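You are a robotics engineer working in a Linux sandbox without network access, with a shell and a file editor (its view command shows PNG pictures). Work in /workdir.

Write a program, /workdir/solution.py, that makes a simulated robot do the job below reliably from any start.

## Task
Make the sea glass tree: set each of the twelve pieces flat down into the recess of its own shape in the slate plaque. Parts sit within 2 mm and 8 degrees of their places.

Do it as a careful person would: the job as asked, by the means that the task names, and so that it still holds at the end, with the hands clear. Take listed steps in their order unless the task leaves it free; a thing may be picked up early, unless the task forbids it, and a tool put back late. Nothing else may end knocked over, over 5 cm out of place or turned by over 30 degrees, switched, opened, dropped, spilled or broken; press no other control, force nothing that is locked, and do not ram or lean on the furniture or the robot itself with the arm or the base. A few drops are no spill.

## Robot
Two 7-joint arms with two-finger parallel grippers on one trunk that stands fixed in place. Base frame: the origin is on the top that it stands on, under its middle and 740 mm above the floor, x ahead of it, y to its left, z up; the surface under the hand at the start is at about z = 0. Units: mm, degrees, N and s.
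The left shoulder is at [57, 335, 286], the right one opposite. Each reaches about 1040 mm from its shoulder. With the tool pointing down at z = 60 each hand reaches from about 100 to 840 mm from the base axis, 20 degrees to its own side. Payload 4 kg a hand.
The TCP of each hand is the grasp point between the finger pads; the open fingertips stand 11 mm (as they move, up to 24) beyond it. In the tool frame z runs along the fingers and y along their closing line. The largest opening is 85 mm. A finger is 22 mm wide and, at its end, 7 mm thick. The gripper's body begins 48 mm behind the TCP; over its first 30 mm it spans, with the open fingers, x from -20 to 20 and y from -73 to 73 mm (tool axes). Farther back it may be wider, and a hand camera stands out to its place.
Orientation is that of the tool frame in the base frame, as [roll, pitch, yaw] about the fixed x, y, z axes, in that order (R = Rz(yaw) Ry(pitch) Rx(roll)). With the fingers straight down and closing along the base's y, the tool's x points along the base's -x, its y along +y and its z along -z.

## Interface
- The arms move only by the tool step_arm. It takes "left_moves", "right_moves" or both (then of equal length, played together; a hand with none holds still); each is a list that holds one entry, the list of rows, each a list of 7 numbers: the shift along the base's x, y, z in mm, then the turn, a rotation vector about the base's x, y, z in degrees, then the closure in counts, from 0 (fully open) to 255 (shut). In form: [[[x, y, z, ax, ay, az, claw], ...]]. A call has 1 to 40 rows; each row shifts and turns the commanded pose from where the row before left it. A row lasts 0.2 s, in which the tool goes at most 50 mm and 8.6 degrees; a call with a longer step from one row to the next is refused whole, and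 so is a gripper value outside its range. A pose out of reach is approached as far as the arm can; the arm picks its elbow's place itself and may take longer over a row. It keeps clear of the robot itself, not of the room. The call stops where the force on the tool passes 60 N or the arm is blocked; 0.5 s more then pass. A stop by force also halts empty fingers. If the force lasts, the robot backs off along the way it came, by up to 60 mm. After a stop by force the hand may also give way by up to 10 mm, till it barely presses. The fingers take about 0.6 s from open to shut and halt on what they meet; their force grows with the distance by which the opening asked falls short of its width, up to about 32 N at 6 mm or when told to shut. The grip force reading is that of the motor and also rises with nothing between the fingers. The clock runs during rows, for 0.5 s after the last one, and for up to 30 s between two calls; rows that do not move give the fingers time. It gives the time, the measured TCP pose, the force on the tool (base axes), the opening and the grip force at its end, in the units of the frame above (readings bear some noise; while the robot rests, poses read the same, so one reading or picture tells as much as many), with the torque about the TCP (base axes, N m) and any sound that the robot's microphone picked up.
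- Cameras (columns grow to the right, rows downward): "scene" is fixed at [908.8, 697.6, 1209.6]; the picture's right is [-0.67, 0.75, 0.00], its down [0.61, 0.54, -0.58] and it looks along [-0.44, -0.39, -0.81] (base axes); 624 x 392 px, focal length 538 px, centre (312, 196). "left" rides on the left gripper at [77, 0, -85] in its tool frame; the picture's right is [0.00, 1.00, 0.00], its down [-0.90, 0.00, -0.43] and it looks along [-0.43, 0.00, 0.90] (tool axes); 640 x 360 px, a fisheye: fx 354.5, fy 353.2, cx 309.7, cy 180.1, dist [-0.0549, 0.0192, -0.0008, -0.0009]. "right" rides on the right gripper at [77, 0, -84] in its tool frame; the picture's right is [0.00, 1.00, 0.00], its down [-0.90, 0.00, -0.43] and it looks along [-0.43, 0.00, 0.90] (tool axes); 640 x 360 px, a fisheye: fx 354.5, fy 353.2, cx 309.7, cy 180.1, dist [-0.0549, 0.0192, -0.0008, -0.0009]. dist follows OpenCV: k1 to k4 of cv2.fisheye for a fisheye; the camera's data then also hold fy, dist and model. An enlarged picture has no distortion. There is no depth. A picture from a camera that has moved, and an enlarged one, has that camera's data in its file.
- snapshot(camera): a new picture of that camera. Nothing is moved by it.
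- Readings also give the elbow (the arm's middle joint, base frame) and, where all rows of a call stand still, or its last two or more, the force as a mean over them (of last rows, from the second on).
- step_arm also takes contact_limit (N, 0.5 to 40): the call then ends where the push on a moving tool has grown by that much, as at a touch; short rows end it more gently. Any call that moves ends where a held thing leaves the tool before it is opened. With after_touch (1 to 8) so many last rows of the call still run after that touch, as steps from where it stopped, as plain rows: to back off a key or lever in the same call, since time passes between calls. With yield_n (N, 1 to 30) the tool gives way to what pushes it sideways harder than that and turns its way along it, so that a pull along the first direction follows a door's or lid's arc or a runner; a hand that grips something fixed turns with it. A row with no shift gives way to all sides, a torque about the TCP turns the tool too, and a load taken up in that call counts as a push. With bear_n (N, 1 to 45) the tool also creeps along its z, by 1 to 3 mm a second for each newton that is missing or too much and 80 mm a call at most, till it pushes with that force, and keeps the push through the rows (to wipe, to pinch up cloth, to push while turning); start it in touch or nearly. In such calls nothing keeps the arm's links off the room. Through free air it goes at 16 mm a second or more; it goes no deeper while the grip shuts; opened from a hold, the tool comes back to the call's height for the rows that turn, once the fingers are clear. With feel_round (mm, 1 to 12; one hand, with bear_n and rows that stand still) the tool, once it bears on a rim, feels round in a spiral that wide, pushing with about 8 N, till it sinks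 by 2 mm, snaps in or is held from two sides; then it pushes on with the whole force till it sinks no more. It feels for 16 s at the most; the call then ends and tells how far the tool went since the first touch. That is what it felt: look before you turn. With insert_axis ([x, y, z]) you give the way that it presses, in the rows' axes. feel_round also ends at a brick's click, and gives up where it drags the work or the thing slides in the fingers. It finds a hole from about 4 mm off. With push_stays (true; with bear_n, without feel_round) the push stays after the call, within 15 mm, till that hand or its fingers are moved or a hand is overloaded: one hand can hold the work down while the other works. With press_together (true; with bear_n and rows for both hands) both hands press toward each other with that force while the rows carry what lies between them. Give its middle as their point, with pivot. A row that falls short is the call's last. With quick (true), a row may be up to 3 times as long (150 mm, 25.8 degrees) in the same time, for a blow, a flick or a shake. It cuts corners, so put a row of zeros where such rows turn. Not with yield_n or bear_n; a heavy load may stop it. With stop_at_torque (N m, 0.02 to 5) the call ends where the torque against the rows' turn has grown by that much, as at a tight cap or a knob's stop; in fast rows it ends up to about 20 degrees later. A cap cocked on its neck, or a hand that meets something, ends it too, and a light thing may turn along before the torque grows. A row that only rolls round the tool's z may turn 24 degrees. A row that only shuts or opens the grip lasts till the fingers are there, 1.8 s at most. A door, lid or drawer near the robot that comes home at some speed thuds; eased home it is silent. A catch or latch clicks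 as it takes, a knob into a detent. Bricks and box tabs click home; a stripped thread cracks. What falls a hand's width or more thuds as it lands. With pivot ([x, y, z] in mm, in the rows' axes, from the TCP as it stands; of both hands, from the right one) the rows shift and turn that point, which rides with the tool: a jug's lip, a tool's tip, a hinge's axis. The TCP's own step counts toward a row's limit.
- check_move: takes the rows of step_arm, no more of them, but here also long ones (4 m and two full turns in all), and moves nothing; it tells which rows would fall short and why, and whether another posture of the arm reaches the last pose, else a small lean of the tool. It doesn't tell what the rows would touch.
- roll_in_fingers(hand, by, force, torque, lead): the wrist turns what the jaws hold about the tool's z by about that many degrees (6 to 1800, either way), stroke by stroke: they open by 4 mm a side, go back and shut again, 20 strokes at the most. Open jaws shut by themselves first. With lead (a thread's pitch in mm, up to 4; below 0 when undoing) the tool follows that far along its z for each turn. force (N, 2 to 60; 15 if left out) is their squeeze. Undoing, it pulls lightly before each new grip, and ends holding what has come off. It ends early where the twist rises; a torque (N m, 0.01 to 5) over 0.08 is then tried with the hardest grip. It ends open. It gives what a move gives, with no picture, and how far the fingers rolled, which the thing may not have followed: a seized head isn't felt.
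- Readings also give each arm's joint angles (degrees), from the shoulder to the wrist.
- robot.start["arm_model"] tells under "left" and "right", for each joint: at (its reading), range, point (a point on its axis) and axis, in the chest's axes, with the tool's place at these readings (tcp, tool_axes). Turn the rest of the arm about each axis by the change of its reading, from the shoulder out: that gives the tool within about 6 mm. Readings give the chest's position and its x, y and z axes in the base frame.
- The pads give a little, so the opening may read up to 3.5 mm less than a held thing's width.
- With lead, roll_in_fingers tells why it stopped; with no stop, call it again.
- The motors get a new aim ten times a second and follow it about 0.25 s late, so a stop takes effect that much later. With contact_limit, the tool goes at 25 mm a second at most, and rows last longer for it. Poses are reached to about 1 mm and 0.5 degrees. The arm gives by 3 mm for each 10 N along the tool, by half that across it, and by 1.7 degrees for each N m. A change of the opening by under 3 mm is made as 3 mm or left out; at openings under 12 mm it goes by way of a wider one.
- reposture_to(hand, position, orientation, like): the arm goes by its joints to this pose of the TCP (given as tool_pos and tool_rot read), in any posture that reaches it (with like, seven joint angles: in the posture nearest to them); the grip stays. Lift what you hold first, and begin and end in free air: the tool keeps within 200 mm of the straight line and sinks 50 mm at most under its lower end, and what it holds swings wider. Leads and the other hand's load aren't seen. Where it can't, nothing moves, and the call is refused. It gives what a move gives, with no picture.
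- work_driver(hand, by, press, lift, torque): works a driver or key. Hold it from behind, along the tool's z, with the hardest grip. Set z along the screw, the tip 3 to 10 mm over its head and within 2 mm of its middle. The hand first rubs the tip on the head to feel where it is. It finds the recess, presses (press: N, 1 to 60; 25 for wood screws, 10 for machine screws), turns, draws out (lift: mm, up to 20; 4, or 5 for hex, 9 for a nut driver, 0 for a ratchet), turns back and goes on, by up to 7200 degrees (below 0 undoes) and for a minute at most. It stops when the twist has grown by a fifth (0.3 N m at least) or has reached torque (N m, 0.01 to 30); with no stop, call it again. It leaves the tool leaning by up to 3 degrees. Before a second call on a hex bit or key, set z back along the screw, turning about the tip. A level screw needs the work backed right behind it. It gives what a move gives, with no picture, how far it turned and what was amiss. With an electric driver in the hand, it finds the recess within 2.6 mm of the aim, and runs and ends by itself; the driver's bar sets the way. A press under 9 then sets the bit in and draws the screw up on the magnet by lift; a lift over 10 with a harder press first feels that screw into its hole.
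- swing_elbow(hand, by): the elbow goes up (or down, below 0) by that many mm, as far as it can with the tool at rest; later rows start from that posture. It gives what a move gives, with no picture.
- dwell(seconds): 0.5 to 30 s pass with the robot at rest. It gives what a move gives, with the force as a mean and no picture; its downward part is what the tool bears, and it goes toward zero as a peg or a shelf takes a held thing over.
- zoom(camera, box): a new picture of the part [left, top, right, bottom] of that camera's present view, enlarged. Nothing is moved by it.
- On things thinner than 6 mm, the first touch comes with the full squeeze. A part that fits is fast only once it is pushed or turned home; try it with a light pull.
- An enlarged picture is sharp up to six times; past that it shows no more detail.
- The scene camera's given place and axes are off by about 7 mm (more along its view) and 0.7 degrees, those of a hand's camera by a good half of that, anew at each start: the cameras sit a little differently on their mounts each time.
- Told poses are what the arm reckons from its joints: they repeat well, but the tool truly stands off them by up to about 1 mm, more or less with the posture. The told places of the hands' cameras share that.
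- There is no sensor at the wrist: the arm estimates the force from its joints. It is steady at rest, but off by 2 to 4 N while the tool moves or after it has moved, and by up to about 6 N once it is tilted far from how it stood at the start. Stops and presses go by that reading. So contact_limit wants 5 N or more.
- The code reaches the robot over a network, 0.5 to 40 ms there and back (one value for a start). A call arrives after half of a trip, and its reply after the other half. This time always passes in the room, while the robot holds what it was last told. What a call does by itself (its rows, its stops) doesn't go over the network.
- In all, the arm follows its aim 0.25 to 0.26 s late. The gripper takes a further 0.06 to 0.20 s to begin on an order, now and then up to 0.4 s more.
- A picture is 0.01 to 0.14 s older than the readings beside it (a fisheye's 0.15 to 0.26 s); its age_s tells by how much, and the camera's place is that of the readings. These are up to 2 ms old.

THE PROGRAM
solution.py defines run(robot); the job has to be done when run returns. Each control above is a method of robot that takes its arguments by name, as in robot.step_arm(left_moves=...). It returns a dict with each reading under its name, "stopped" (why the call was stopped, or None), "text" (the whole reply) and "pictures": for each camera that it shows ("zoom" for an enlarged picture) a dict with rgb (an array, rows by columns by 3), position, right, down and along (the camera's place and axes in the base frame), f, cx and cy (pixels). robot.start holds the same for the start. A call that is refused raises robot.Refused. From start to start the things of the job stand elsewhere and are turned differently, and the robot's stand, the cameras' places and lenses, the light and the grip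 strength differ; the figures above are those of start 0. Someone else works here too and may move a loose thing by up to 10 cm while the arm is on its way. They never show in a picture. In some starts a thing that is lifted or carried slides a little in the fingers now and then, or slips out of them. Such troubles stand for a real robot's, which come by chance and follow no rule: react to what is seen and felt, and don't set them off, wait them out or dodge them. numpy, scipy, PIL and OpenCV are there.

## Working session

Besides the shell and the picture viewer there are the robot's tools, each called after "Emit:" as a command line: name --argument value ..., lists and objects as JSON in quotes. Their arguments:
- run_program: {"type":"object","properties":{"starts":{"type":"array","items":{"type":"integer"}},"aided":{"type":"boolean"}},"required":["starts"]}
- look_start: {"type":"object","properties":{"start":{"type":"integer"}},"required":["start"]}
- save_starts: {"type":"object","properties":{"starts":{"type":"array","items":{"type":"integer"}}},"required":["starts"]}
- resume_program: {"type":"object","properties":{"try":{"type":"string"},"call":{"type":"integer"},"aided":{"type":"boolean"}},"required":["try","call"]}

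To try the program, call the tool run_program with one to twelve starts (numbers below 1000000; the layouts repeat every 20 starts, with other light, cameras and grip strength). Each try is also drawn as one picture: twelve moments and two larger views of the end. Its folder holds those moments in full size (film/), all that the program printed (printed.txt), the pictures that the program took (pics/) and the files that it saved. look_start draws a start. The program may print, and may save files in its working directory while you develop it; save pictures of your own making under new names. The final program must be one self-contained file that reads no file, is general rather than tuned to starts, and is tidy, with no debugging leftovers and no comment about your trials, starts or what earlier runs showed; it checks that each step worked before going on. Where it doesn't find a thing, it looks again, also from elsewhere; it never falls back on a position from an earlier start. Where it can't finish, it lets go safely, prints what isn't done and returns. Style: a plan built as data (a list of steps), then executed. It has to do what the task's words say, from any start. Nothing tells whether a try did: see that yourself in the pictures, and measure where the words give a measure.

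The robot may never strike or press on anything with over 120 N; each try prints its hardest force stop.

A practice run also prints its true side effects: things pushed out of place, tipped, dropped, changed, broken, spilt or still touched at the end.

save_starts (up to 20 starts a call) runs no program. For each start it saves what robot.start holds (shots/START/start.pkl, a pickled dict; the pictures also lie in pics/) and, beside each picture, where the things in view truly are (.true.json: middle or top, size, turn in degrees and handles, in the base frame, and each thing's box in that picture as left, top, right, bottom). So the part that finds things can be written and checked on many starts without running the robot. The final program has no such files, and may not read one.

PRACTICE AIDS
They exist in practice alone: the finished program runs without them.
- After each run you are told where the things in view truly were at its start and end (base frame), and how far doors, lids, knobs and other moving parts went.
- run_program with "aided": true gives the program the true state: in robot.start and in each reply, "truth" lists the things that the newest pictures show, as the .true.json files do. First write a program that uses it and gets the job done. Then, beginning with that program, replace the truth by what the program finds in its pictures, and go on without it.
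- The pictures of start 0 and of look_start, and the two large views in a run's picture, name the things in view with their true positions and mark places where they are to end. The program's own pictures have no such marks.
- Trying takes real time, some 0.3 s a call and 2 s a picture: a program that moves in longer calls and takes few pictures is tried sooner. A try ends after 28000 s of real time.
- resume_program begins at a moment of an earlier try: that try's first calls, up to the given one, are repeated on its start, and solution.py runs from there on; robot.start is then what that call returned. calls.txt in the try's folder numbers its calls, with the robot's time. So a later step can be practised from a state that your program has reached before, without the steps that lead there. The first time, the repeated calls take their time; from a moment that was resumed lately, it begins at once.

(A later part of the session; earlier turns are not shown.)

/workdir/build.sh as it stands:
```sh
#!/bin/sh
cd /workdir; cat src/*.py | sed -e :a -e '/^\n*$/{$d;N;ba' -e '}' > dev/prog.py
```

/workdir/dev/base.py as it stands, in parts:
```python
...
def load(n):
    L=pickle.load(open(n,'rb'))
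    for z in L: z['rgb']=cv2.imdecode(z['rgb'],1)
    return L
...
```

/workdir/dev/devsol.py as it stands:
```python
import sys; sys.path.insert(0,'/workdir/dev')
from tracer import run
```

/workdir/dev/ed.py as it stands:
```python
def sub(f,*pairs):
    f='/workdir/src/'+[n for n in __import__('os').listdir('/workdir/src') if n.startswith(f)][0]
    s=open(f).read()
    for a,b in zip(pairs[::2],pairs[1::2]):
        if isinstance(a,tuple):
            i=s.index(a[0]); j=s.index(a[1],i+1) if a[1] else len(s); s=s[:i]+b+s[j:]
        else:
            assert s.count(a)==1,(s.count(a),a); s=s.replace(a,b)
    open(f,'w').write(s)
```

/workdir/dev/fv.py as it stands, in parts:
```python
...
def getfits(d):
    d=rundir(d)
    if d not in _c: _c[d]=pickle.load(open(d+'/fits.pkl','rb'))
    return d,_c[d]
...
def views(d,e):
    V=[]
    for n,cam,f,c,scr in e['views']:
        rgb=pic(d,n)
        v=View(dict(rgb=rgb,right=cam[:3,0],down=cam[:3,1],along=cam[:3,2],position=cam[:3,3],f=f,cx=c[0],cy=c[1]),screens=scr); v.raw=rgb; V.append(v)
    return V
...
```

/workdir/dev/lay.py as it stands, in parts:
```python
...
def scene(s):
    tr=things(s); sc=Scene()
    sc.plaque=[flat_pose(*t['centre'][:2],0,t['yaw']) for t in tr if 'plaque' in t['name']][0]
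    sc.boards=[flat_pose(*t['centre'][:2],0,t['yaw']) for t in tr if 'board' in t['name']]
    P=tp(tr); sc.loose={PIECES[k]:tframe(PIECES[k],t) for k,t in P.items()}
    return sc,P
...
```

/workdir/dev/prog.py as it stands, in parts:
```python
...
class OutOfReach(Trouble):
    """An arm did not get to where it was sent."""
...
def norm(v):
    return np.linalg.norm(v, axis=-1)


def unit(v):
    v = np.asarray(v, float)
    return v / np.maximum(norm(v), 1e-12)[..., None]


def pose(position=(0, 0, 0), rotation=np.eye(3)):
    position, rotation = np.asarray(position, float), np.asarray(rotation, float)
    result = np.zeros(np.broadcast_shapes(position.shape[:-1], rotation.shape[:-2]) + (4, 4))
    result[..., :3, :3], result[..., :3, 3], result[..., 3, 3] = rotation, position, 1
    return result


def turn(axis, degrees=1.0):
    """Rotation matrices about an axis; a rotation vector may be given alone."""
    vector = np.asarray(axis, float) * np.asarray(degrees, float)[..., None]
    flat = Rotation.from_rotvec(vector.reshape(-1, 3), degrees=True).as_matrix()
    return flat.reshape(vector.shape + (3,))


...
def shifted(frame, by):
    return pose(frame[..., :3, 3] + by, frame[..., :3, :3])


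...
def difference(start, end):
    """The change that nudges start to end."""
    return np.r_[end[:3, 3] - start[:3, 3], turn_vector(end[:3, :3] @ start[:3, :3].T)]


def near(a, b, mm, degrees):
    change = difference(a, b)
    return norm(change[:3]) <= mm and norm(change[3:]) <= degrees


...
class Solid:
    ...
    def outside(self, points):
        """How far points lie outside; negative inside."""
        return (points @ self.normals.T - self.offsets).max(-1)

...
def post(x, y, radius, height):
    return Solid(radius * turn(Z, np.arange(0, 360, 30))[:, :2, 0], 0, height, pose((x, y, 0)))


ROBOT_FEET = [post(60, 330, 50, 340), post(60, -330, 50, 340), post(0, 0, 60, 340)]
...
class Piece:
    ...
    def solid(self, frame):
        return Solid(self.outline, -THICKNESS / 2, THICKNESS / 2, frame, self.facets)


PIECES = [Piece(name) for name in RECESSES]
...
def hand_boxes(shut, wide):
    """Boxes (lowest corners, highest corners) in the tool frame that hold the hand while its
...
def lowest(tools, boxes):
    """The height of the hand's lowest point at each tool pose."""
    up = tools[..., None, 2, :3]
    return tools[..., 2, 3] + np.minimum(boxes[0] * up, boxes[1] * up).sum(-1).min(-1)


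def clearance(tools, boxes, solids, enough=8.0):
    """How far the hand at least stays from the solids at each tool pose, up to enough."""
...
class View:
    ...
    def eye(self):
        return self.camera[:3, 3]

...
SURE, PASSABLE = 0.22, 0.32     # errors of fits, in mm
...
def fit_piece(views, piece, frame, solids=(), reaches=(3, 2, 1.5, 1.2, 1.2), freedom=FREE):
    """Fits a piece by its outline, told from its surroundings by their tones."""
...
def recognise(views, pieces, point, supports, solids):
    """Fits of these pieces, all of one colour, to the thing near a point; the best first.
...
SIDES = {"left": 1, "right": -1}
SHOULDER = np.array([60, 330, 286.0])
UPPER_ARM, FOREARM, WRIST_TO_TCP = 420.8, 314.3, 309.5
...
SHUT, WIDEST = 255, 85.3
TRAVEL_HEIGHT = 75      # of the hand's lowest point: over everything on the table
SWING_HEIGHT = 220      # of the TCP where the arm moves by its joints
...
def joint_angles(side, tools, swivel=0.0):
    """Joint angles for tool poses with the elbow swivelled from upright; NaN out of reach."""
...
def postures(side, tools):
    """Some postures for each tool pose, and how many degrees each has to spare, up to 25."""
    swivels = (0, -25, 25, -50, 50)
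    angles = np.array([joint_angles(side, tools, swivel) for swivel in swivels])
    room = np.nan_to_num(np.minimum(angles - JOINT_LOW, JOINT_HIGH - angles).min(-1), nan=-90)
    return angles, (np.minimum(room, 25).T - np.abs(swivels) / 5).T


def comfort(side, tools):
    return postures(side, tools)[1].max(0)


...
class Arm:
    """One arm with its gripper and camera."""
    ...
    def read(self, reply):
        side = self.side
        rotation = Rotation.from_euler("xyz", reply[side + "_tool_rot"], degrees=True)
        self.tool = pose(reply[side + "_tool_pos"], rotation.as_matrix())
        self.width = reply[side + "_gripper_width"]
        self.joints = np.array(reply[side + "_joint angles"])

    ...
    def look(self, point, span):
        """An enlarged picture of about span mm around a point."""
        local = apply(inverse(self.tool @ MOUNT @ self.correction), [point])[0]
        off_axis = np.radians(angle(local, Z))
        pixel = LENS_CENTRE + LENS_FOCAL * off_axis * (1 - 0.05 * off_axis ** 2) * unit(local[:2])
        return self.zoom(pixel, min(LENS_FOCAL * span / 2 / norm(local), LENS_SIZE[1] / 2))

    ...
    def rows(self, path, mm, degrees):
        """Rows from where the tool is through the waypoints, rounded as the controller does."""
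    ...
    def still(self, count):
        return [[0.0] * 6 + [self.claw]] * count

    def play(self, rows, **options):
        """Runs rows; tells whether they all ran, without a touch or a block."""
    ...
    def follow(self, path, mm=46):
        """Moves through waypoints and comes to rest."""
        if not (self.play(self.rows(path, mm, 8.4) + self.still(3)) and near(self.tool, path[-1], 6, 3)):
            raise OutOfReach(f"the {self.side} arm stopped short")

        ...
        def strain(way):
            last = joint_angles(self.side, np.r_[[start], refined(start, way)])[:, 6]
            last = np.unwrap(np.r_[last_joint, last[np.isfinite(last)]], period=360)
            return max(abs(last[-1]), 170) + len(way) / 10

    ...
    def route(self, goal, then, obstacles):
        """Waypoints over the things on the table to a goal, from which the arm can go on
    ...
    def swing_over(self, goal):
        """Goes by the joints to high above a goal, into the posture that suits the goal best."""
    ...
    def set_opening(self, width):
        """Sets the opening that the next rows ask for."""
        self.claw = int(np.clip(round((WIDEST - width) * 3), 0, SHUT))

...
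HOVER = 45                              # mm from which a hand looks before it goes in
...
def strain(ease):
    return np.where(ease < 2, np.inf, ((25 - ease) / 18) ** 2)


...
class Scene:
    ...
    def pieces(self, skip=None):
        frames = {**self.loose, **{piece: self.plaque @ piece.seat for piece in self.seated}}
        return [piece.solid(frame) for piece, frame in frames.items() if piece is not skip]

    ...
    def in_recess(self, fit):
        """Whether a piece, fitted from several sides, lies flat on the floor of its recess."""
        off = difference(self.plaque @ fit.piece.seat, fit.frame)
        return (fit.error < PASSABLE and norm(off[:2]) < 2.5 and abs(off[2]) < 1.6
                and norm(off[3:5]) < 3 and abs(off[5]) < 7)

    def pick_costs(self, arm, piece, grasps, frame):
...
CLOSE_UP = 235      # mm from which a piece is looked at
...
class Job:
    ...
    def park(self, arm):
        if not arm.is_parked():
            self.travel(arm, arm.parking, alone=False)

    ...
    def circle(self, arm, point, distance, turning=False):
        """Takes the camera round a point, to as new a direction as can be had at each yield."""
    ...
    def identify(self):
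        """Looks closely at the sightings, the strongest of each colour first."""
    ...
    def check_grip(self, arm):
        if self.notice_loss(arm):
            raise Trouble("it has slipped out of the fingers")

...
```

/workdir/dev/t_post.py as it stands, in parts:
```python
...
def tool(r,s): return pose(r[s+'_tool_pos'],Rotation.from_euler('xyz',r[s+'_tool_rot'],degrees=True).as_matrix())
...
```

View /workdir/pics/a.png

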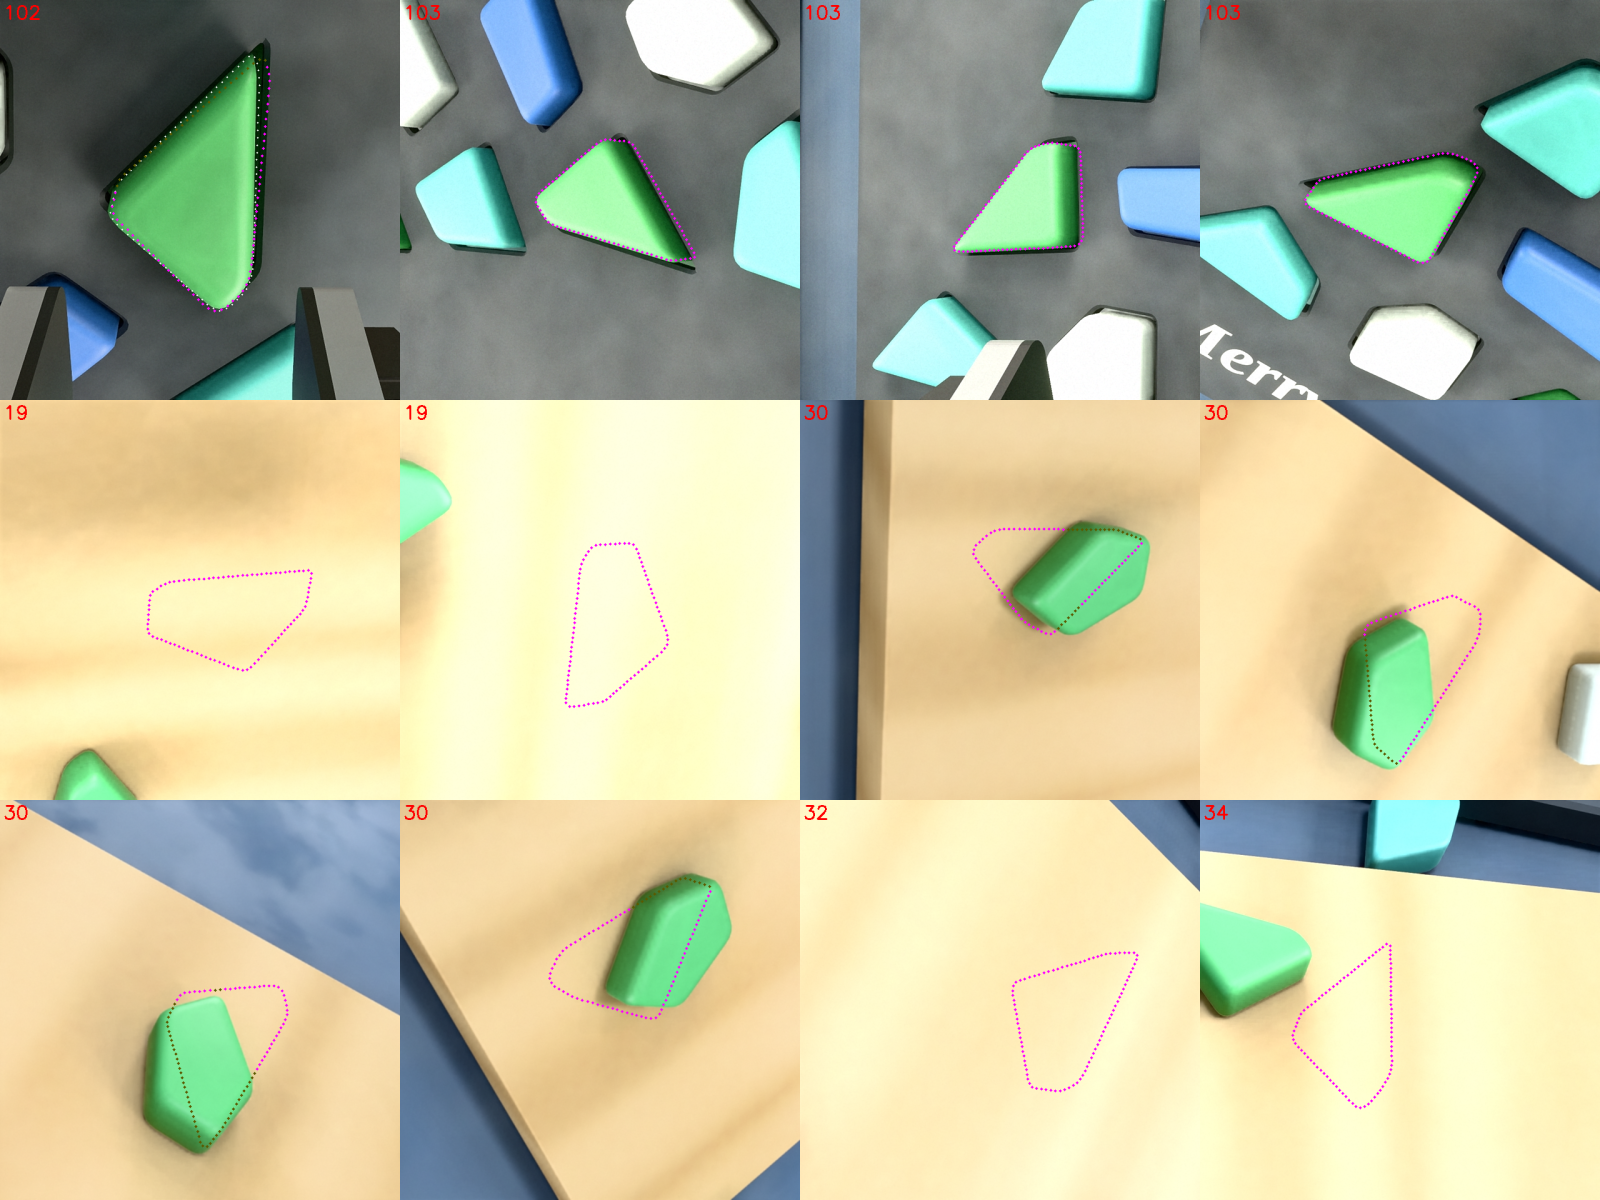

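```bash
cd /workdir; grep -n -E '^(229|230|231|236) ' runs/011_start8/calls.txt; cat > solution.py <<'E'
import sys; sys.path.insert(0,'/workdir/dev')
from prog import *
np.set_printoptions(precision=0,suppress=True,linewidth=200)
def run(robot):
    a=Arm(robot,'right'); a.claw=255
    print(a.joints)
    r=robot.swing_elbow(hand='right',by=500); a.read(r); print(a.joints,a.tool[:3,3],r['t']-robot.start['t'],r['text'][-200:] if r['stopped'] else '')
    a.swing_over(a.tool); print(a.joints,a.tool[:3,3],a.width)
E
```

```text
229:229 327.6 s step_arm
230:230 327.6 s zoom
231:231 327.7 s check_move
236:236 329.7 s check_move
```

Emit:
resume_program --try "011_start8" --call 236 --aided true

```text
start 8: the program crashed; ended at 330 s after 1 calls; force stops 0; side effects: sg piece1 is still touched; picture: runs/012_start8/film.png
truly, at the start (base frame, mm): slate plaque middle [290.0, 68.0, 8.0], turned -88.0 degrees; sea glass piece middle [213.0, -207.0, 25.0], turned 11.0 degrees; sea glass piece middle [465.0, -210.0, 7.0], turned 59.0 degrees; sea glass piece middle [329.0, 348.0, 25.0], turned 132.0 degrees; sea glass piece middle [471.0, -86.0, 7.0], turned -6.0 degrees; sea glass piece middle [426.0, 217.0, 18.0], turned -96.0 degrees; sea glass piece middle [266.0, 407.0, 7.0], turned 179.0 degrees; sea glass piece middle [425.0, 433.0, 7.0], turned -84.0 degrees; sea glass piece middle [473.0, 384.0, 7.0], turned 80.0 degrees; sea glass piece middle [269.0, -91.0, 17.0], turned 31.0 degrees; sea glass piece middle [376.0, -255.0, 25.0], turned 13.0 degrees; sea glass piece middle [312.0, -250.0, 25.0], turned -84.0 degrees; sea glass piece middle [337.0, 208.0, 7.0], turned 178.0 degrees; first glass board middle [329.0, -188.0, 9.0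], turned 88.0 degrees; second glass board middle [330.0, 310.0, 9.0], turned 90.0 degrees
truly, at the end (base frame, mm): slate plaque middle [290.0, 68.0, 8.0], turned -88.0 degrees; sea glass piece middle [213.0, -207.0, 25.0], turned 11.0 degrees; sea glass piece middle [465.0, -210.0, 198.0], turned 59.0 degrees; sea glass piece middle [329.0, 348.0, 25.0], turned 132.0 degrees; sea glass piece middle [471.0, -86.0, 7.0], turned -6.0 degrees; sea glass piece middle [426.0, 217.0, 18.0], turned -96.0 degrees; sea glass piece middle [266.0, 407.0, 7.0], turned 179.0 degrees; sea glass piece middle [425.0, 433.0, 7.0], turned -84.0 degrees; sea glass piece middle [473.0, 384.0, 7.0], turned 80.0 degrees; sea glass piece middle [269.0, -91.0, 17.0], turned 31.0 degrees; sea glass piece middle [222.0, 37.0, 18.0], turned -88.0 degrees; sea glass piece middle [227.0, -19.0, 18.0], turned -88.0 degrees; sea glass piece middle [337.0, 208.0, 7.0], turned 178.0 degrees; first glass board middle [329.0, -188.0, 9.0], turned 88.0 degrees; second glass board middle [330.0, 310.0, 9.0], turned 90.0 degrees
[149. -64.  76. 100.  61.  98. 103.]
Traceback (most recent call last):
  File "solution.py", line 7, in run
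    r=robot.swing_elbow(hand='right',by=500); a.read(r); print(a.joints,a.tool[:3,3],r['t']-robot.start['t'],r['text'][-200:] if r['stopped'] else '')
Refused: 500 is not a number from -400 to 400
```

```bash
cd /workdir; sed -i 's/by=500/by=400/' solution.py; cat >> solution.py <<'E'
    for z in (300,350):
        if a.joints[1]<0:
            a.play(a.rows([pose((400,-250,z),a.tool[:3,:3])],40,8)+a.still(2)); print('moved',a.joints,joint_angles('right',a.tool))
            a.read(robot.swing_elbow(hand='right',by=400)); print(a.joints)
            a.swing_over(a.tool); print(a.joints,a.tool[:3,3],a.width)
E
```

```text
(no output)
```

Emit:
resume_program --try "011_start8" --call 236 --aided true

```text
start 8: the program ran to its end; ended at 340 s after 11 calls; force stops 0; side effects: sg piece1 is still touched; picture: runs/013_start8/film.png
truly, at the start (base frame, mm): slate plaque middle [290.0, 68.0, 8.0], turned -88.0 degrees; sea glass piece middle [213.0, -207.0, 25.0], turned 11.0 degrees; sea glass piece middle [465.0, -210.0, 7.0], turned 59.0 degrees; sea glass piece middle [329.0, 348.0, 25.0], turned 132.0 degrees; sea glass piece middle [471.0, -86.0, 7.0], turned -6.0 degrees; sea glass piece middle [426.0, 217.0, 18.0], turned -96.0 degrees; sea glass piece middle [266.0, 407.0, 7.0], turned 179.0 degrees; sea glass piece middle [425.0, 433.0, 7.0], turned -84.0 degrees; sea glass piece middle [473.0, 384.0, 7.0], turned 80.0 degrees; sea glass piece middle [269.0, -91.0, 17.0], turned 31.0 degrees; sea glass piece middle [376.0, -255.0, 25.0], turned 13.0 degrees; sea glass piece middle [312.0, -250.0, 25.0], turned -84.0 degrees; sea glass piece middle [337.0, 208.0, 7.0], turned 178.0 degrees; first glass board middle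 [329.0, -188.0, 9.0], turned 88.0 degrees; second glass board middle [330.0, 310.0, 9.0], turned 90.0 degrees
truly, at the end (base frame, mm): slate plaque middle [290.0, 68.0, 8.0], turned -88.0 degrees; sea glass piece middle [213.0, -207.0, 25.0], turned 11.0 degrees; sea glass piece middle [397.0, -244.0, 327.0], turned 59.0 degrees; sea glass piece middle [329.0, 348.0, 25.0], turned 132.0 degrees; sea glass piece middle [471.0, -86.0, 7.0], turned -6.0 degrees; sea glass piece middle [426.0, 217.0, 18.0], turned -96.0 degrees; sea glass piece middle [266.0, 407.0, 7.0], turned 179.0 degrees; sea glass piece middle [425.0, 433.0, 7.0], turned -84.0 degrees; sea glass piece middle [473.0, 384.0, 7.0], turned 80.0 degrees; sea glass piece middle [269.0, -91.0, 17.0], turned 31.0 degrees; sea glass piece middle [222.0, 37.0, 18.0], turned -88.0 degrees; sea glass piece middle [227.0, -19.0, 18.0], turned -88.0 degrees; sea glass piece middle [337.0, 208.0, 7.0], turned 178.0 degrees; first glass board middle [329.0, -188.0, 9.0], turned 88.0 degrees; second glass board middle [330.0, 310.0, 9.0], turned 90.0 degrees
[149. -64.  76. 100.  61.  98. 103.]
[163. -25. 138.  99.  18.  63. 146.] [ 468. -216.  220.] 2.900000000000034 
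[163. -25. 138.  99.  19.  63. 146.] [ 468. -216.  220.] 35.2
moved [138. -11. 118. 102.  10.  73. 155.] [ 13.   7.  -0. 101.   0.  72. 164.]
[138. -11. 118. 102.  10.  73. 155.]
[138. -11. 118. 102.  10.  73. 155.] [ 400. -250.  300.] 35.2
moved [136.  -8. 118.  95.   7.  82. 158.] [ 13.   5.  -0.  93.   0.  82. 164.]
[136.  -8. 118.  95.   7.  82. 158.]
[136.  -8. 118.  95.   7.  82. 158.] [ 400. -250.  350.] 35.2
```

```bash
cd /workdir; cat > solution.py <<'E'
import sys; sys.path.insert(0,'/workdir/dev')
from prog import *
np.set_printoptions(precision=0,suppress=True,linewidth=200)
def run(robot):
    a=Arm(robot,'right'); a.claw=255
    a.read(robot.swing_elbow(hand='right',by=400)); print(a.joints)
    for g in (shifted(a.tool,(0,0,40)),a.tool,pose((440,-300,300),a.tool[:3,:3]),pose((440,-300,300),turn(Z,90)@a.tool[:3,:3]),a.home):
        an,room=postures('right',g)
        try:
            r=robot.reposture_to(hand='right',position=g[:3,3].tolist(),orientation=Rotation.from_matrix(g[:3,:3]).as_euler('xyz',degrees=True).tolist(),like=an[0].tolist()); a.read(r)
            print(g[:3,3],an[0],a.joints,round(r['t']),[l for l in r['text'].split('\n') if ':' not in l[:28]])
        except robot.Refused as e: print(g[:3,3],an[0],e)
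        if a.joints[1]>0: break
E
```

```text
(no output)
```

Emit:
resume_program --try "011_start8" --call 236 --aided true

```text
start 8: the program ran to its end; ended at 333 s after 6 calls; force stops 0; side effects: sg piece1 is still touched; picture: runs/014_start8/film.png
truly, at the start (base frame, mm): slate plaque middle [290.0, 68.0, 8.0], turned -88.0 degrees; sea glass piece middle [213.0, -207.0, 25.0], turned 11.0 degrees; sea glass piece middle [465.0, -210.0, 7.0], turned 59.0 degrees; sea glass piece middle [329.0, 348.0, 25.0], turned 132.0 degrees; sea glass piece middle [471.0, -86.0, 7.0], turned -6.0 degrees; sea glass piece middle [426.0, 217.0, 18.0], turned -96.0 degrees; sea glass piece middle [266.0, 407.0, 7.0], turned 179.0 degrees; sea glass piece middle [425.0, 433.0, 7.0], turned -84.0 degrees; sea glass piece middle [473.0, 384.0, 7.0], turned 80.0 degrees; sea glass piece middle [269.0, -91.0, 17.0], turned 31.0 degrees; sea glass piece middle [376.0, -255.0, 25.0], turned 13.0 degrees; sea glass piece middle [312.0, -250.0, 25.0], turned -84.0 degrees; sea glass piece middle [337.0, 208.0, 7.0], turned 178.0 degrees; first glass board middle [329.0, -188.0, 9.0], turned 88.0 degrees; second glass board middle [330.0, 310.0, 9.0], turned 90.0 degrees
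truly, at the end (base frame, mm): slate plaque middle [290.0, 68.0, 8.0], turned -88.0 degrees; sea glass piece middle [213.0, -207.0, 25.0], turned 11.0 degrees; sea glass piece middle [465.0, -210.0, 198.0], turned 59.0 degrees; sea glass piece middle [329.0, 348.0, 25.0], turned 132.0 degrees; sea glass piece middle [471.0, -86.0, 7.0], turned -6.0 degrees; sea glass piece middle [426.0, 217.0, 18.0], turned -96.0 degrees; sea glass piece middle [266.0, 407.0, 7.0], turned 179.0 degrees; sea glass piece middle [425.0, 433.0, 7.0], turned -84.0 degrees; sea glass piece middle [473.0, 384.0, 7.0], turned 80.0 degrees; sea glass piece middle [269.0, -91.0, 17.0], turned 31.0 degrees; sea glass piece middle [222.0, 37.0, 18.0], turned -88.0 degrees; sea glass piece middle [227.0, -19.0, 18.0], turned -88.0 degrees; sea glass piece middle [337.0, 208.0, 7.0], turned 178.0 degrees; first glass board middle [329.0, -188.0, 9.0], turned 88.0 degrees; second glass board middle [330.0, 310.0, 9.0], turned 90.0 degrees
[163. -25. 138.  99.  18.  63. 146.]
[ 468. -216.  260.] [ 16.  18.  -0.  93.   0.  68. 161.] it found no way there; nothing moved
[ 468. -216.  220.] [ 16.  21.  -0.  98.   0.  61. 161.] it found no way there; nothing moved
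[ 440. -300.  300.] [  5.  11.  -0.  96.   0.  73. 172.] it found no way there; nothing moved
[ 440. -300.  300.] [  4.  11.  -0.  96.  -0.  73. -97.] it found no way there; nothing moved
[ 440. -300.  220.] [  5.  15.  -0. 106.   0.  59.  -5.] it found no way there; nothing moved
```

```bash
cd /workdir/dev; cat > t_rep.py <<'E'
from util import *
import glob
np.set_printoptions(precision=0,suppress=True,linewidth=220)
def fk(side,q):
    s=SIDES[side]; a=np.array(q)*(-s,1,s,1,s,1,s); R=np.eye(3); p=SHOULDER*(1,s,1)
    for i,L in enumerate((UPPER_ARM,FOREARM,WRIST_TO_TCP)):
        R=R@turn(Z,a[2*i])@turn(Y,a[2*i+1]); p=p+L*R[:,2]
    return p,R[:,2]
def dev(side,q0,q1):
    P=np.array([fk(side,q0+(q1-q0)*t)[0] for t in np.linspace(0,1,21)]); a,b=P[0],P[-1]; u=unit(b-a+1e-6)
    t=np.clip((P-a)@u,0,norm(b-a)); return round(norm(P-a-t[:,None]*u).max()),round(min(a[2],b[2])-P[:,2].min())
if __name__=='__main__':
  for d in sorted(sum([glob.glob(f'/workdir/runs/{a}*') for a in sys.argv[1:]],[])):
    C=pickle.load(open(d+'/calls.pkl','rb')); last=None
    for i,(n,k,r) in enumerate(C):
        if 'like' in k:
            s=k['hand']; q0=np.array(last[s+'_joint angles']); q1=np.array(r.get(s+'_joint angles',k['like']))
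            print(d[-7:],i+1,n[:3],s[0],np.array(last[s+'_tool_pos']),np.array(k['position']),q0,q1,'like ok' if abs(q1-k['like']).max()<30 else np.array(k['like']),dev(s,q0,q1),round(last[s+'_gripper_width']))
        if 'left_joint angles' in r: last=r
  print(dev('right',np.array([163,-25,138,99,18,63,146.]),np.array([16,21,0,98,0,61,161.])))
E
python3 t_rep.py 010 011
```

```text
_start0 20 rep l [441. 300. 342.] [440. 300. 220.] [-114.   -8. -108.   98.   -9.   68.    8.] [  4.  15.  -0. 106.   0.  59.  -4.] like ok (13, 0) 85
_start0 191 rep r [  88. -514.  220.] [ 440. -300.  220.] [-130.   30.    3.  124.  -28.   85.  147.] [  2.  16.  -3. 105.   1.  59.  -5.] like ok (89, 41) 85
_start0 20 rep l [441. 300. 342.] [330. 660. 250.] [-114.   -7. -109.   98.   -8.   68.    7.] [-52.  19.  -1.  94.   0.  67.   1.] like ok (70, 0) 85
_start0 428 rep r [254. -70. 220.] [223.  85. 220.] [ 170.  -33.  124.  106.   -1.   71. -158.] [  88.   40.   14.   73.   11.   91. -104.] like ok (180, 0) 85
start19 129 rep r [ 220. -360.  221.] [ 289. -180.  220.] [ 117.  -29.  158.  118.  -10.   85. -158.] [  59.   27.   17.  102.    8.   86. -131.] like ok (94, 0) 85
start19 197 ref l [330. 660. 250.] [ 171. -347.  220.] [-20.  22.  43.  95. -16.  70.  17.] [ 81.  64.   0.  38.  -0.  78. -65.] like ok (355, 0) 46
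start19 202 rep l [330. 660. 250.] [440. 300. 220.] [-20.  22.  43.  95. -16.  70.  17.] [  6.  15.   2. 106.  -0.  59.  -4.] like ok (44, 0) 46
start19 312 rep r [289. -71. 220.] [ 330. -660.  250.] [ -79.  -27. -102.  110.  -30.   67.   70.] [-52.  19.  -1.  94.   0.  67.   0.] like ok (168, 0) 26
_start8 40 ref r [178.  98. 220.] [262. 182. 220.] [ 84.  39. -11.  77.  28.  91. 132.] [ 82.  54.   0.  55.  25.  93. -48.] like ok (4, 0) 85
_start8 46 rep r [178.  98. 220.] [ 440. -300.  220.] [ 84.  39. -11.  77.  28.  91. 132.] [  4.  15.   0. 106.   0.  59.  -4.] like ok (71, 4) 85
_start8 237 ref r [ 468. -216.  220.] [352.  75. 220.] [149. -64.  75.  99.  62.  99. 103.] [ 54.  40.   0.  93.  -0.  47. -23.] like ok (287, 0) 35
_start8 243 ref r [ 468. -216.  220.] [ 440. -300.  220.] [149. -64.  75. 100.  62.  99. 103.] [  5.  15.  -0. 106.   0.  59.  -5.] like ok (212, 0) 35
_start8 270 ref r [ 395. -142.  220.] [352.  66. 220.] [161. -66.  69. 106.  60. 101. 152.] [54. 39.  0. 95. -0. 46. 98.] like ok (244, 0) 35
_start8 276 rep r [ 395. -142.  220.] [ 440. -300.  220.] [161. -66.  69. 107.  60. 101. 152.] [  5.  16.   1. 106.  -0.  59.  -4.] like ok (202, 0) 35
(160, 0)
```

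```bash
cd /workdir; cat > solution.py <<'E'
import sys; sys.path.insert(0,'/workdir/dev')
from prog import *
from t_rep import dev
np.set_printoptions(precision=0,suppress=True,linewidth=200)
def run(robot):
    a=Arm(robot,'right'); a.claw=255
    a.play(a.rows([pose((400,-270,350),a.tool[:3,:3])],40,8)+a.still(2))
    a.read(robot.swing_elbow(hand='right',by=400)); print(a.joints)
    for g in (a.tool,shifted(a.tool,(30,0,0)),pose((440,-300,300),turn(Z,90)@a.tool[:3,:3]),a.home,a.parking):
        an,room=postures('right',g); d=dev('right',a.joints,an[0])
        try:
            r=robot.reposture_to(hand='right',position=g[:3,3].tolist(),orientation=Rotation.from_matrix(g[:3,:3]).as_euler('xyz',degrees=True).tolist(),like=an[0].tolist()); a.read(r)
            print(g[:3,3],an[0],d,a.joints,round(r['t']))
        except robot.Refused as e: print(g[:3,3],an[0],d,e)
        if a.joints[1]>0: break
E
```

```text
(no output)
```

Emit:
resume_program --try "011_start8" --call 236 --aided true

```text
start 8: the program ran to its end; ended at 334 s after 7 calls; force stops 0; side effects: sg piece1 is still touched; picture: runs/015_start8/film.png
truly, at the start (base frame, mm): slate plaque middle [290.0, 68.0, 8.0], turned -88.0 degrees; sea glass piece middle [213.0, -207.0, 25.0], turned 11.0 degrees; sea glass piece middle [465.0, -210.0, 7.0], turned 59.0 degrees; sea glass piece middle [329.0, 348.0, 25.0], turned 132.0 degrees; sea glass piece middle [471.0, -86.0, 7.0], turned -6.0 degrees; sea glass piece middle [426.0, 217.0, 18.0], turned -96.0 degrees; sea glass piece middle [266.0, 407.0, 7.0], turned 179.0 degrees; sea glass piece middle [425.0, 433.0, 7.0], turned -84.0 degrees; sea glass piece middle [473.0, 384.0, 7.0], turned 80.0 degrees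; sea glass piece middle [269.0, -91.0, 17.0], turned 31.0 degrees; sea glass piece middle [376.0, -255.0, 25.0], turned 13.0 degrees; sea glass piece middle [312.0, -250.0, 25.0], turned -84.0 degrees; sea glass piece middle [337.0, 208.0, 7.0], turned 178.0 degrees; first glass board middle [329.0, -188.0, 9.0], turned 88.0 degrees; second glass board middle [330.0, 310.0, 9.0], turned 90.0 degrees
truly, at the end (base frame, mm): slate plaque middle [290.0, 68.0, 8.0], turned -88.0 degrees; sea glass piece middle [213.0, -207.0, 25.0], turned 11.0 degrees; sea glass piece middle [397.0, -263.0, 327.0], turned 59.0 degrees; sea glass piece middle [329.0, 348.0, 25.0], turned 132.0 degrees; sea glass piece middle [471.0, -86.0, 7.0], turned -6.0 degrees; sea glass piece middle [426.0, 217.0, 18.0], turned -96.0 degrees; sea glass piece middle [266.0, 407.0, 7.0], turned 179.0 degrees; sea glass piece middle [425.0, 433.0, 7.0], turned -84.0 degrees; sea glass piece middle [473.0, 384.0, 7.0], turned 80.0 degrees; sea glass piece middle [269.0, -91.0, 17.0], turned 31.0 degrees; sea glass piece middle [222.0, 37.0, 18.0], turned -88.0 degrees; sea glass piece middle [227.0, -19.0, 18.0], turned -88.0 degrees; sea glass piece middle [337.0, 208.0, 7.0], turned 178.0 degrees; first glass board middle [329.0, -188.0, 9.0], turned 88.0 degrees; second glass board middle [330.0, 310.0, 9.0], turned 90.0 degrees
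[122. -12. 101.  95.  12.  82. 155.]
[ 400. -270.  350.] [ 10.   5.   0.  94.   0.  82. 167.] (39, 0) it found no way there; nothing moved
[ 430. -270.  350.] [ 10.   9.  -0.  89.   0.  82. 167.] (46, 0) it found no way there; nothing moved
[ 440. -300.  300.] [  4.  11.  -0.  96.  -0.  73. -97.] (30, 0) it found no way there; nothing moved
[ 440. -300.  220.] [  5.  15.  -0. 106.   0.  59.  -5.] (20, 0) it found no way there; nothing moved
[ 330. -660.  250.] [-51.  19.   0.  94.  -0.  67.   1.] (73, 0) it found no way there; nothing moved
```

```bash
cd /workdir/dev; cp devsol.py ../solution.py; cat > e6.py <<'E'
from ed import sub
sub('40',
('    def swing_over(','    def set_opening('),'''    def swing_over(self, goal):
        """Goes by the joints to high above a goal, into the posture that suits the goal best;
        tells whether it could."""
        here, there = (shifted(tool, Z * max(SWING_HEIGHT - tool[2, 3], 0)) for tool in (self.tool, goal))
        angles, room = postures(self.side, goal)
        if room.max() < 0 or comfort(self.side, there) < 0:
            return False
        self.play(self.rows([here], 30, 8) + self.still(1))
        if lowest(self.tool, hand_boxes(10, WIDEST)) < TRAVEL_HEIGHT + 50:
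            return False
        orientation = Rotation.from_matrix(there[:3, :3]).as_euler("xyz", degrees=True)
        try:
            if self.is_cramped():
                self.read(self.robot.swing_elbow(hand=self.side, by=400))
            self.read(self.robot.reposture_to(hand=self.side, position=there[:3, 3].tolist(),
                                              orientation=orientation.tolist(),
                                              like=angles[room.argmax()].tolist()))
        except self.robot.Refused:
            return False
        return True

''',
'''    def held_frame(''','''    def is_cramped(self):
        """Whether the shoulder is bent over backwards, which leaves the arm little room."""
        return self.joints[1] < -12

    def held_frame(''')
sub('00','import contextlib\n','')
sub('70',
('        path = arm.route(goal, then, obstacles)\n        for via','    def park('),'''        arrived = False
        for via in (None, goal, arm.home):
            arrived &= via is None or not arm.is_cramped() or near(arm.tool, goal, 6, 3)
''' if 0 else '''        for via in (None, goal, arm.home):
            if via is not None:
                arm.swing_over(via)
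            path = arm.route(goal, then, obstacles)
            if path is not None:
                try:
                    arm.follow(path)
                finally:
                    self.check_grip(arm)
                if via is not None or not arm.is_cramped():
                    return
        raise OutOfReach(f"the {arm.side} arm finds no way to {goal[:3, 3].round()}")

''',
('        views, best = [], None','    def identify('),'''        views, best = [], None
        for _ in zip(range(6), self.circle(arm, point, CLOSE_UP)):
            views.append(arm.look(point, 100))
            if len(views) < 3:
                continue
            for piece in pieces:
                if norm((scene.seat_of(piece)[:3, 3] - point)[:2]) < 20 and scene.in_recess(views, piece):
                    scene.seated.add(piece)
                    return
            fits = recognise(views, pieces, point, scene.supports(), scene.pieces())
            fits = [fit for fit in fits if all(solid.outside(fit.frame[:3, 3]) > 0 for solid in scene.pieces())]
            if not fits or (len(views) > 3 and fits[0].doubt > 0.45):
                return
            best, *others = fits
            rivals = [fit.doubt for fit in others
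                      if fit.piece is not best.piece or not near(fit.frame, best.frame, 3, 12)]
            if best.error < SURE and 1.25 * best.doubt < min(rivals, default=1):
                break
        if best and best.error < PASSABLE:
            scene.loose[best.piece] = best.frame

''',
'''        seats = {piece: scene.plaque @ piece.seat for piece in scene.seated}''','''        seats = {piece: scene.seat_of(piece) for piece in scene.seated}''',
'''            if not scene.in_recess(fit_piece(views[piece], piece, seat, scene.supports()[1:2] + scene.pieces(piece))):''','''            if not scene.in_recess(views[piece], piece):''',
'goal = scene.plaque @ piece.seat @ arm.grasp.tools[0]','goal = scene.seat_of(piece) @ arm.grasp.tools[0]',
'(scene.plaque @ piece.seat + arm.held_frame())','(scene.seat_of(piece) + arm.held_frame())',
'near(seat, scene.plaque @ piece.seat, 4, 2)','near(seat, scene.seat_of(piece), 4, 2)',
)
sub('40','''goal best;
        tells whether it could."""''','''goal best."""''',
'''comfort(self.side, there) < 0:
            return False''','''comfort(self.side, there) < 0:
            return''','''TRAVEL_HEIGHT + 50:
            return False''','''TRAVEL_HEIGHT + 50:
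            return''','''        try:
            if self.is_cramped()''','''        with contextlib.suppress(self.robot.Refused):
            if self.is_cramped()''','''        except self.robot.Refused:
            return False
        return True

    def set_o''','''
    def set_o''')
sub('00','import functools','import contextlib\nimport functools')
sub('60',
('    def in_recess(','    def pick_costs('),'''    def in_recess(self, views, piece):
        """Whether views from several sides show a piece flat on the floor of its recess."""
        seat = self.seat_of(piece)
        fit = fit_piece(views, piece, seat, self.supports()[1:2] + self.pieces(piece), reaches=(2, 1.5, 1.2, 1.2))
        off = difference(seat, fit.frame)
        return (fit.error < PASSABLE and norm(off[:2]) < 2.5 and abs(off[2]) < 1.6
                and norm(off[3:5]) < 3 and abs(off[5]) < 7)

''',
'''    def supports(self):''','''    def seat_of(self, piece):
        return self.plaque @ piece.seat

    def supports(self):''',
'{piece: self.plaque @ piece.seat for','{piece: self.seat_of(piece) for',
'frame = self.plaque @ piece.seat','frame = self.seat_of(piece)',
'''            costs[left] += strain(np.min([comfort(arm.side, end) for end in ends], 0))''','''            costs[left] += strain(np.min([comfort(arm.side, end) for end in ends], 0)) + crowding(tools[left])''',
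'''            costs[left] += strain(np.minimum(comfort(arm.side, tools), comfort(arm.side, shifted(tools, Z * HOVER))))''',
'''            costs[left] += strain(np.minimum(comfort(arm.side, tools), comfort(arm.side, shifted(tools, Z * HOVER))))
            costs[left] += crowding(tools)''',
'def drop_heights(','''def crowding(tools):
    """The cost of coming near the robot's own feet, from which it keeps its hands away."""
    return ((45 - clearance(tools, hand_boxes(30, 50), ROBOT_FEET, 45)) / 25) ** 2


def drop_heights(''')
sub('20','post(60, 330, 50, 340), post(60, -330, 50, 340), post(0, 0, 60, 340)','post(60, 330, 50, 360), post(60, -330, 50, 360), post(0, 0, 60, 360)')
E
python3 e6.py; ../build.sh; python3 - <<'E'
import sys; sys.path.insert(0,'/workdir/dev')
from fv import *
# in_recess regression on logged views: seated (review) and empty recess
for d in ('011_start19','011_start0','011_start8','011_start15'):
    dd,F=getfits(d); out=[]
    for i,e in enumerate(F):
        if e['kind']=='fit' and e['by']=='review':
            f=fit_piece(views(dd,e),PIECES[e['piece']],e['frame'],e['solids'],reaches=(2,1.5,1.2,1.2)); o=difference(e['frame'],f.frame)
            out.append((f.error,norm(o[:2]),o[2],norm(o[3:5]),o[5]))
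    print(d,np.abs(out).max(0),np.mean(out,0))
dd,F=getfits('010_start7'); e=F[90]; pl=e['supports'][1].frame
f=fit_piece(views(dd,e),PIECES[0],pl@PIECES[0].seat,e['supports'][1:2]+e['solids'],reaches=(2,1.5,1.2,1.2)); print('empty',f.error,difference(pl@PIECES[0].seat,f.frame))
dd,F=getfits('011_start19')
for i in (103,104):
    e=F[i]; pl=e['supports'][1].frame
    f=fit_piece(views(dd,e),PIECES[4],pl@PIECES[4].seat,e['supports'][1:2]+e['solids'],reaches=(2,1.5,1.2,1.2)); print('seated',f.error,difference(pl@PIECES[4].seat,f.frame))
E
python3 fv.py 011_start15 84:4
```

```text
011_start19 [0.08 1.83 0.7  1.32 0.58] [ 0.07  0.77  0.53  0.67 -0.18]
011_start0 [0.13 0.98 0.46 2.55 2.14] [0.08 0.64 0.24 0.96 0.33]
011_start8 [0.1  1.23 0.47 1.22 0.43] [ 0.08  0.62 -0.19  0.44 -0.1 ]
011_start15 [0.11 1.57 1.06 1.94 1.19] [ 0.07  0.9   0.81  0.88 -0.09]
empty 0.30766426513761314 [-0.69 -0.09 -4.57 -5.97 -2.23  2.26]
seated 0.07990424255636448 [ 0.58  0.21 -0.01  0.82  0.48  0.51]
seated 0.08030287788039629 [ 0.63  0.19 -0.02  0.87  0.24  0.65]
```

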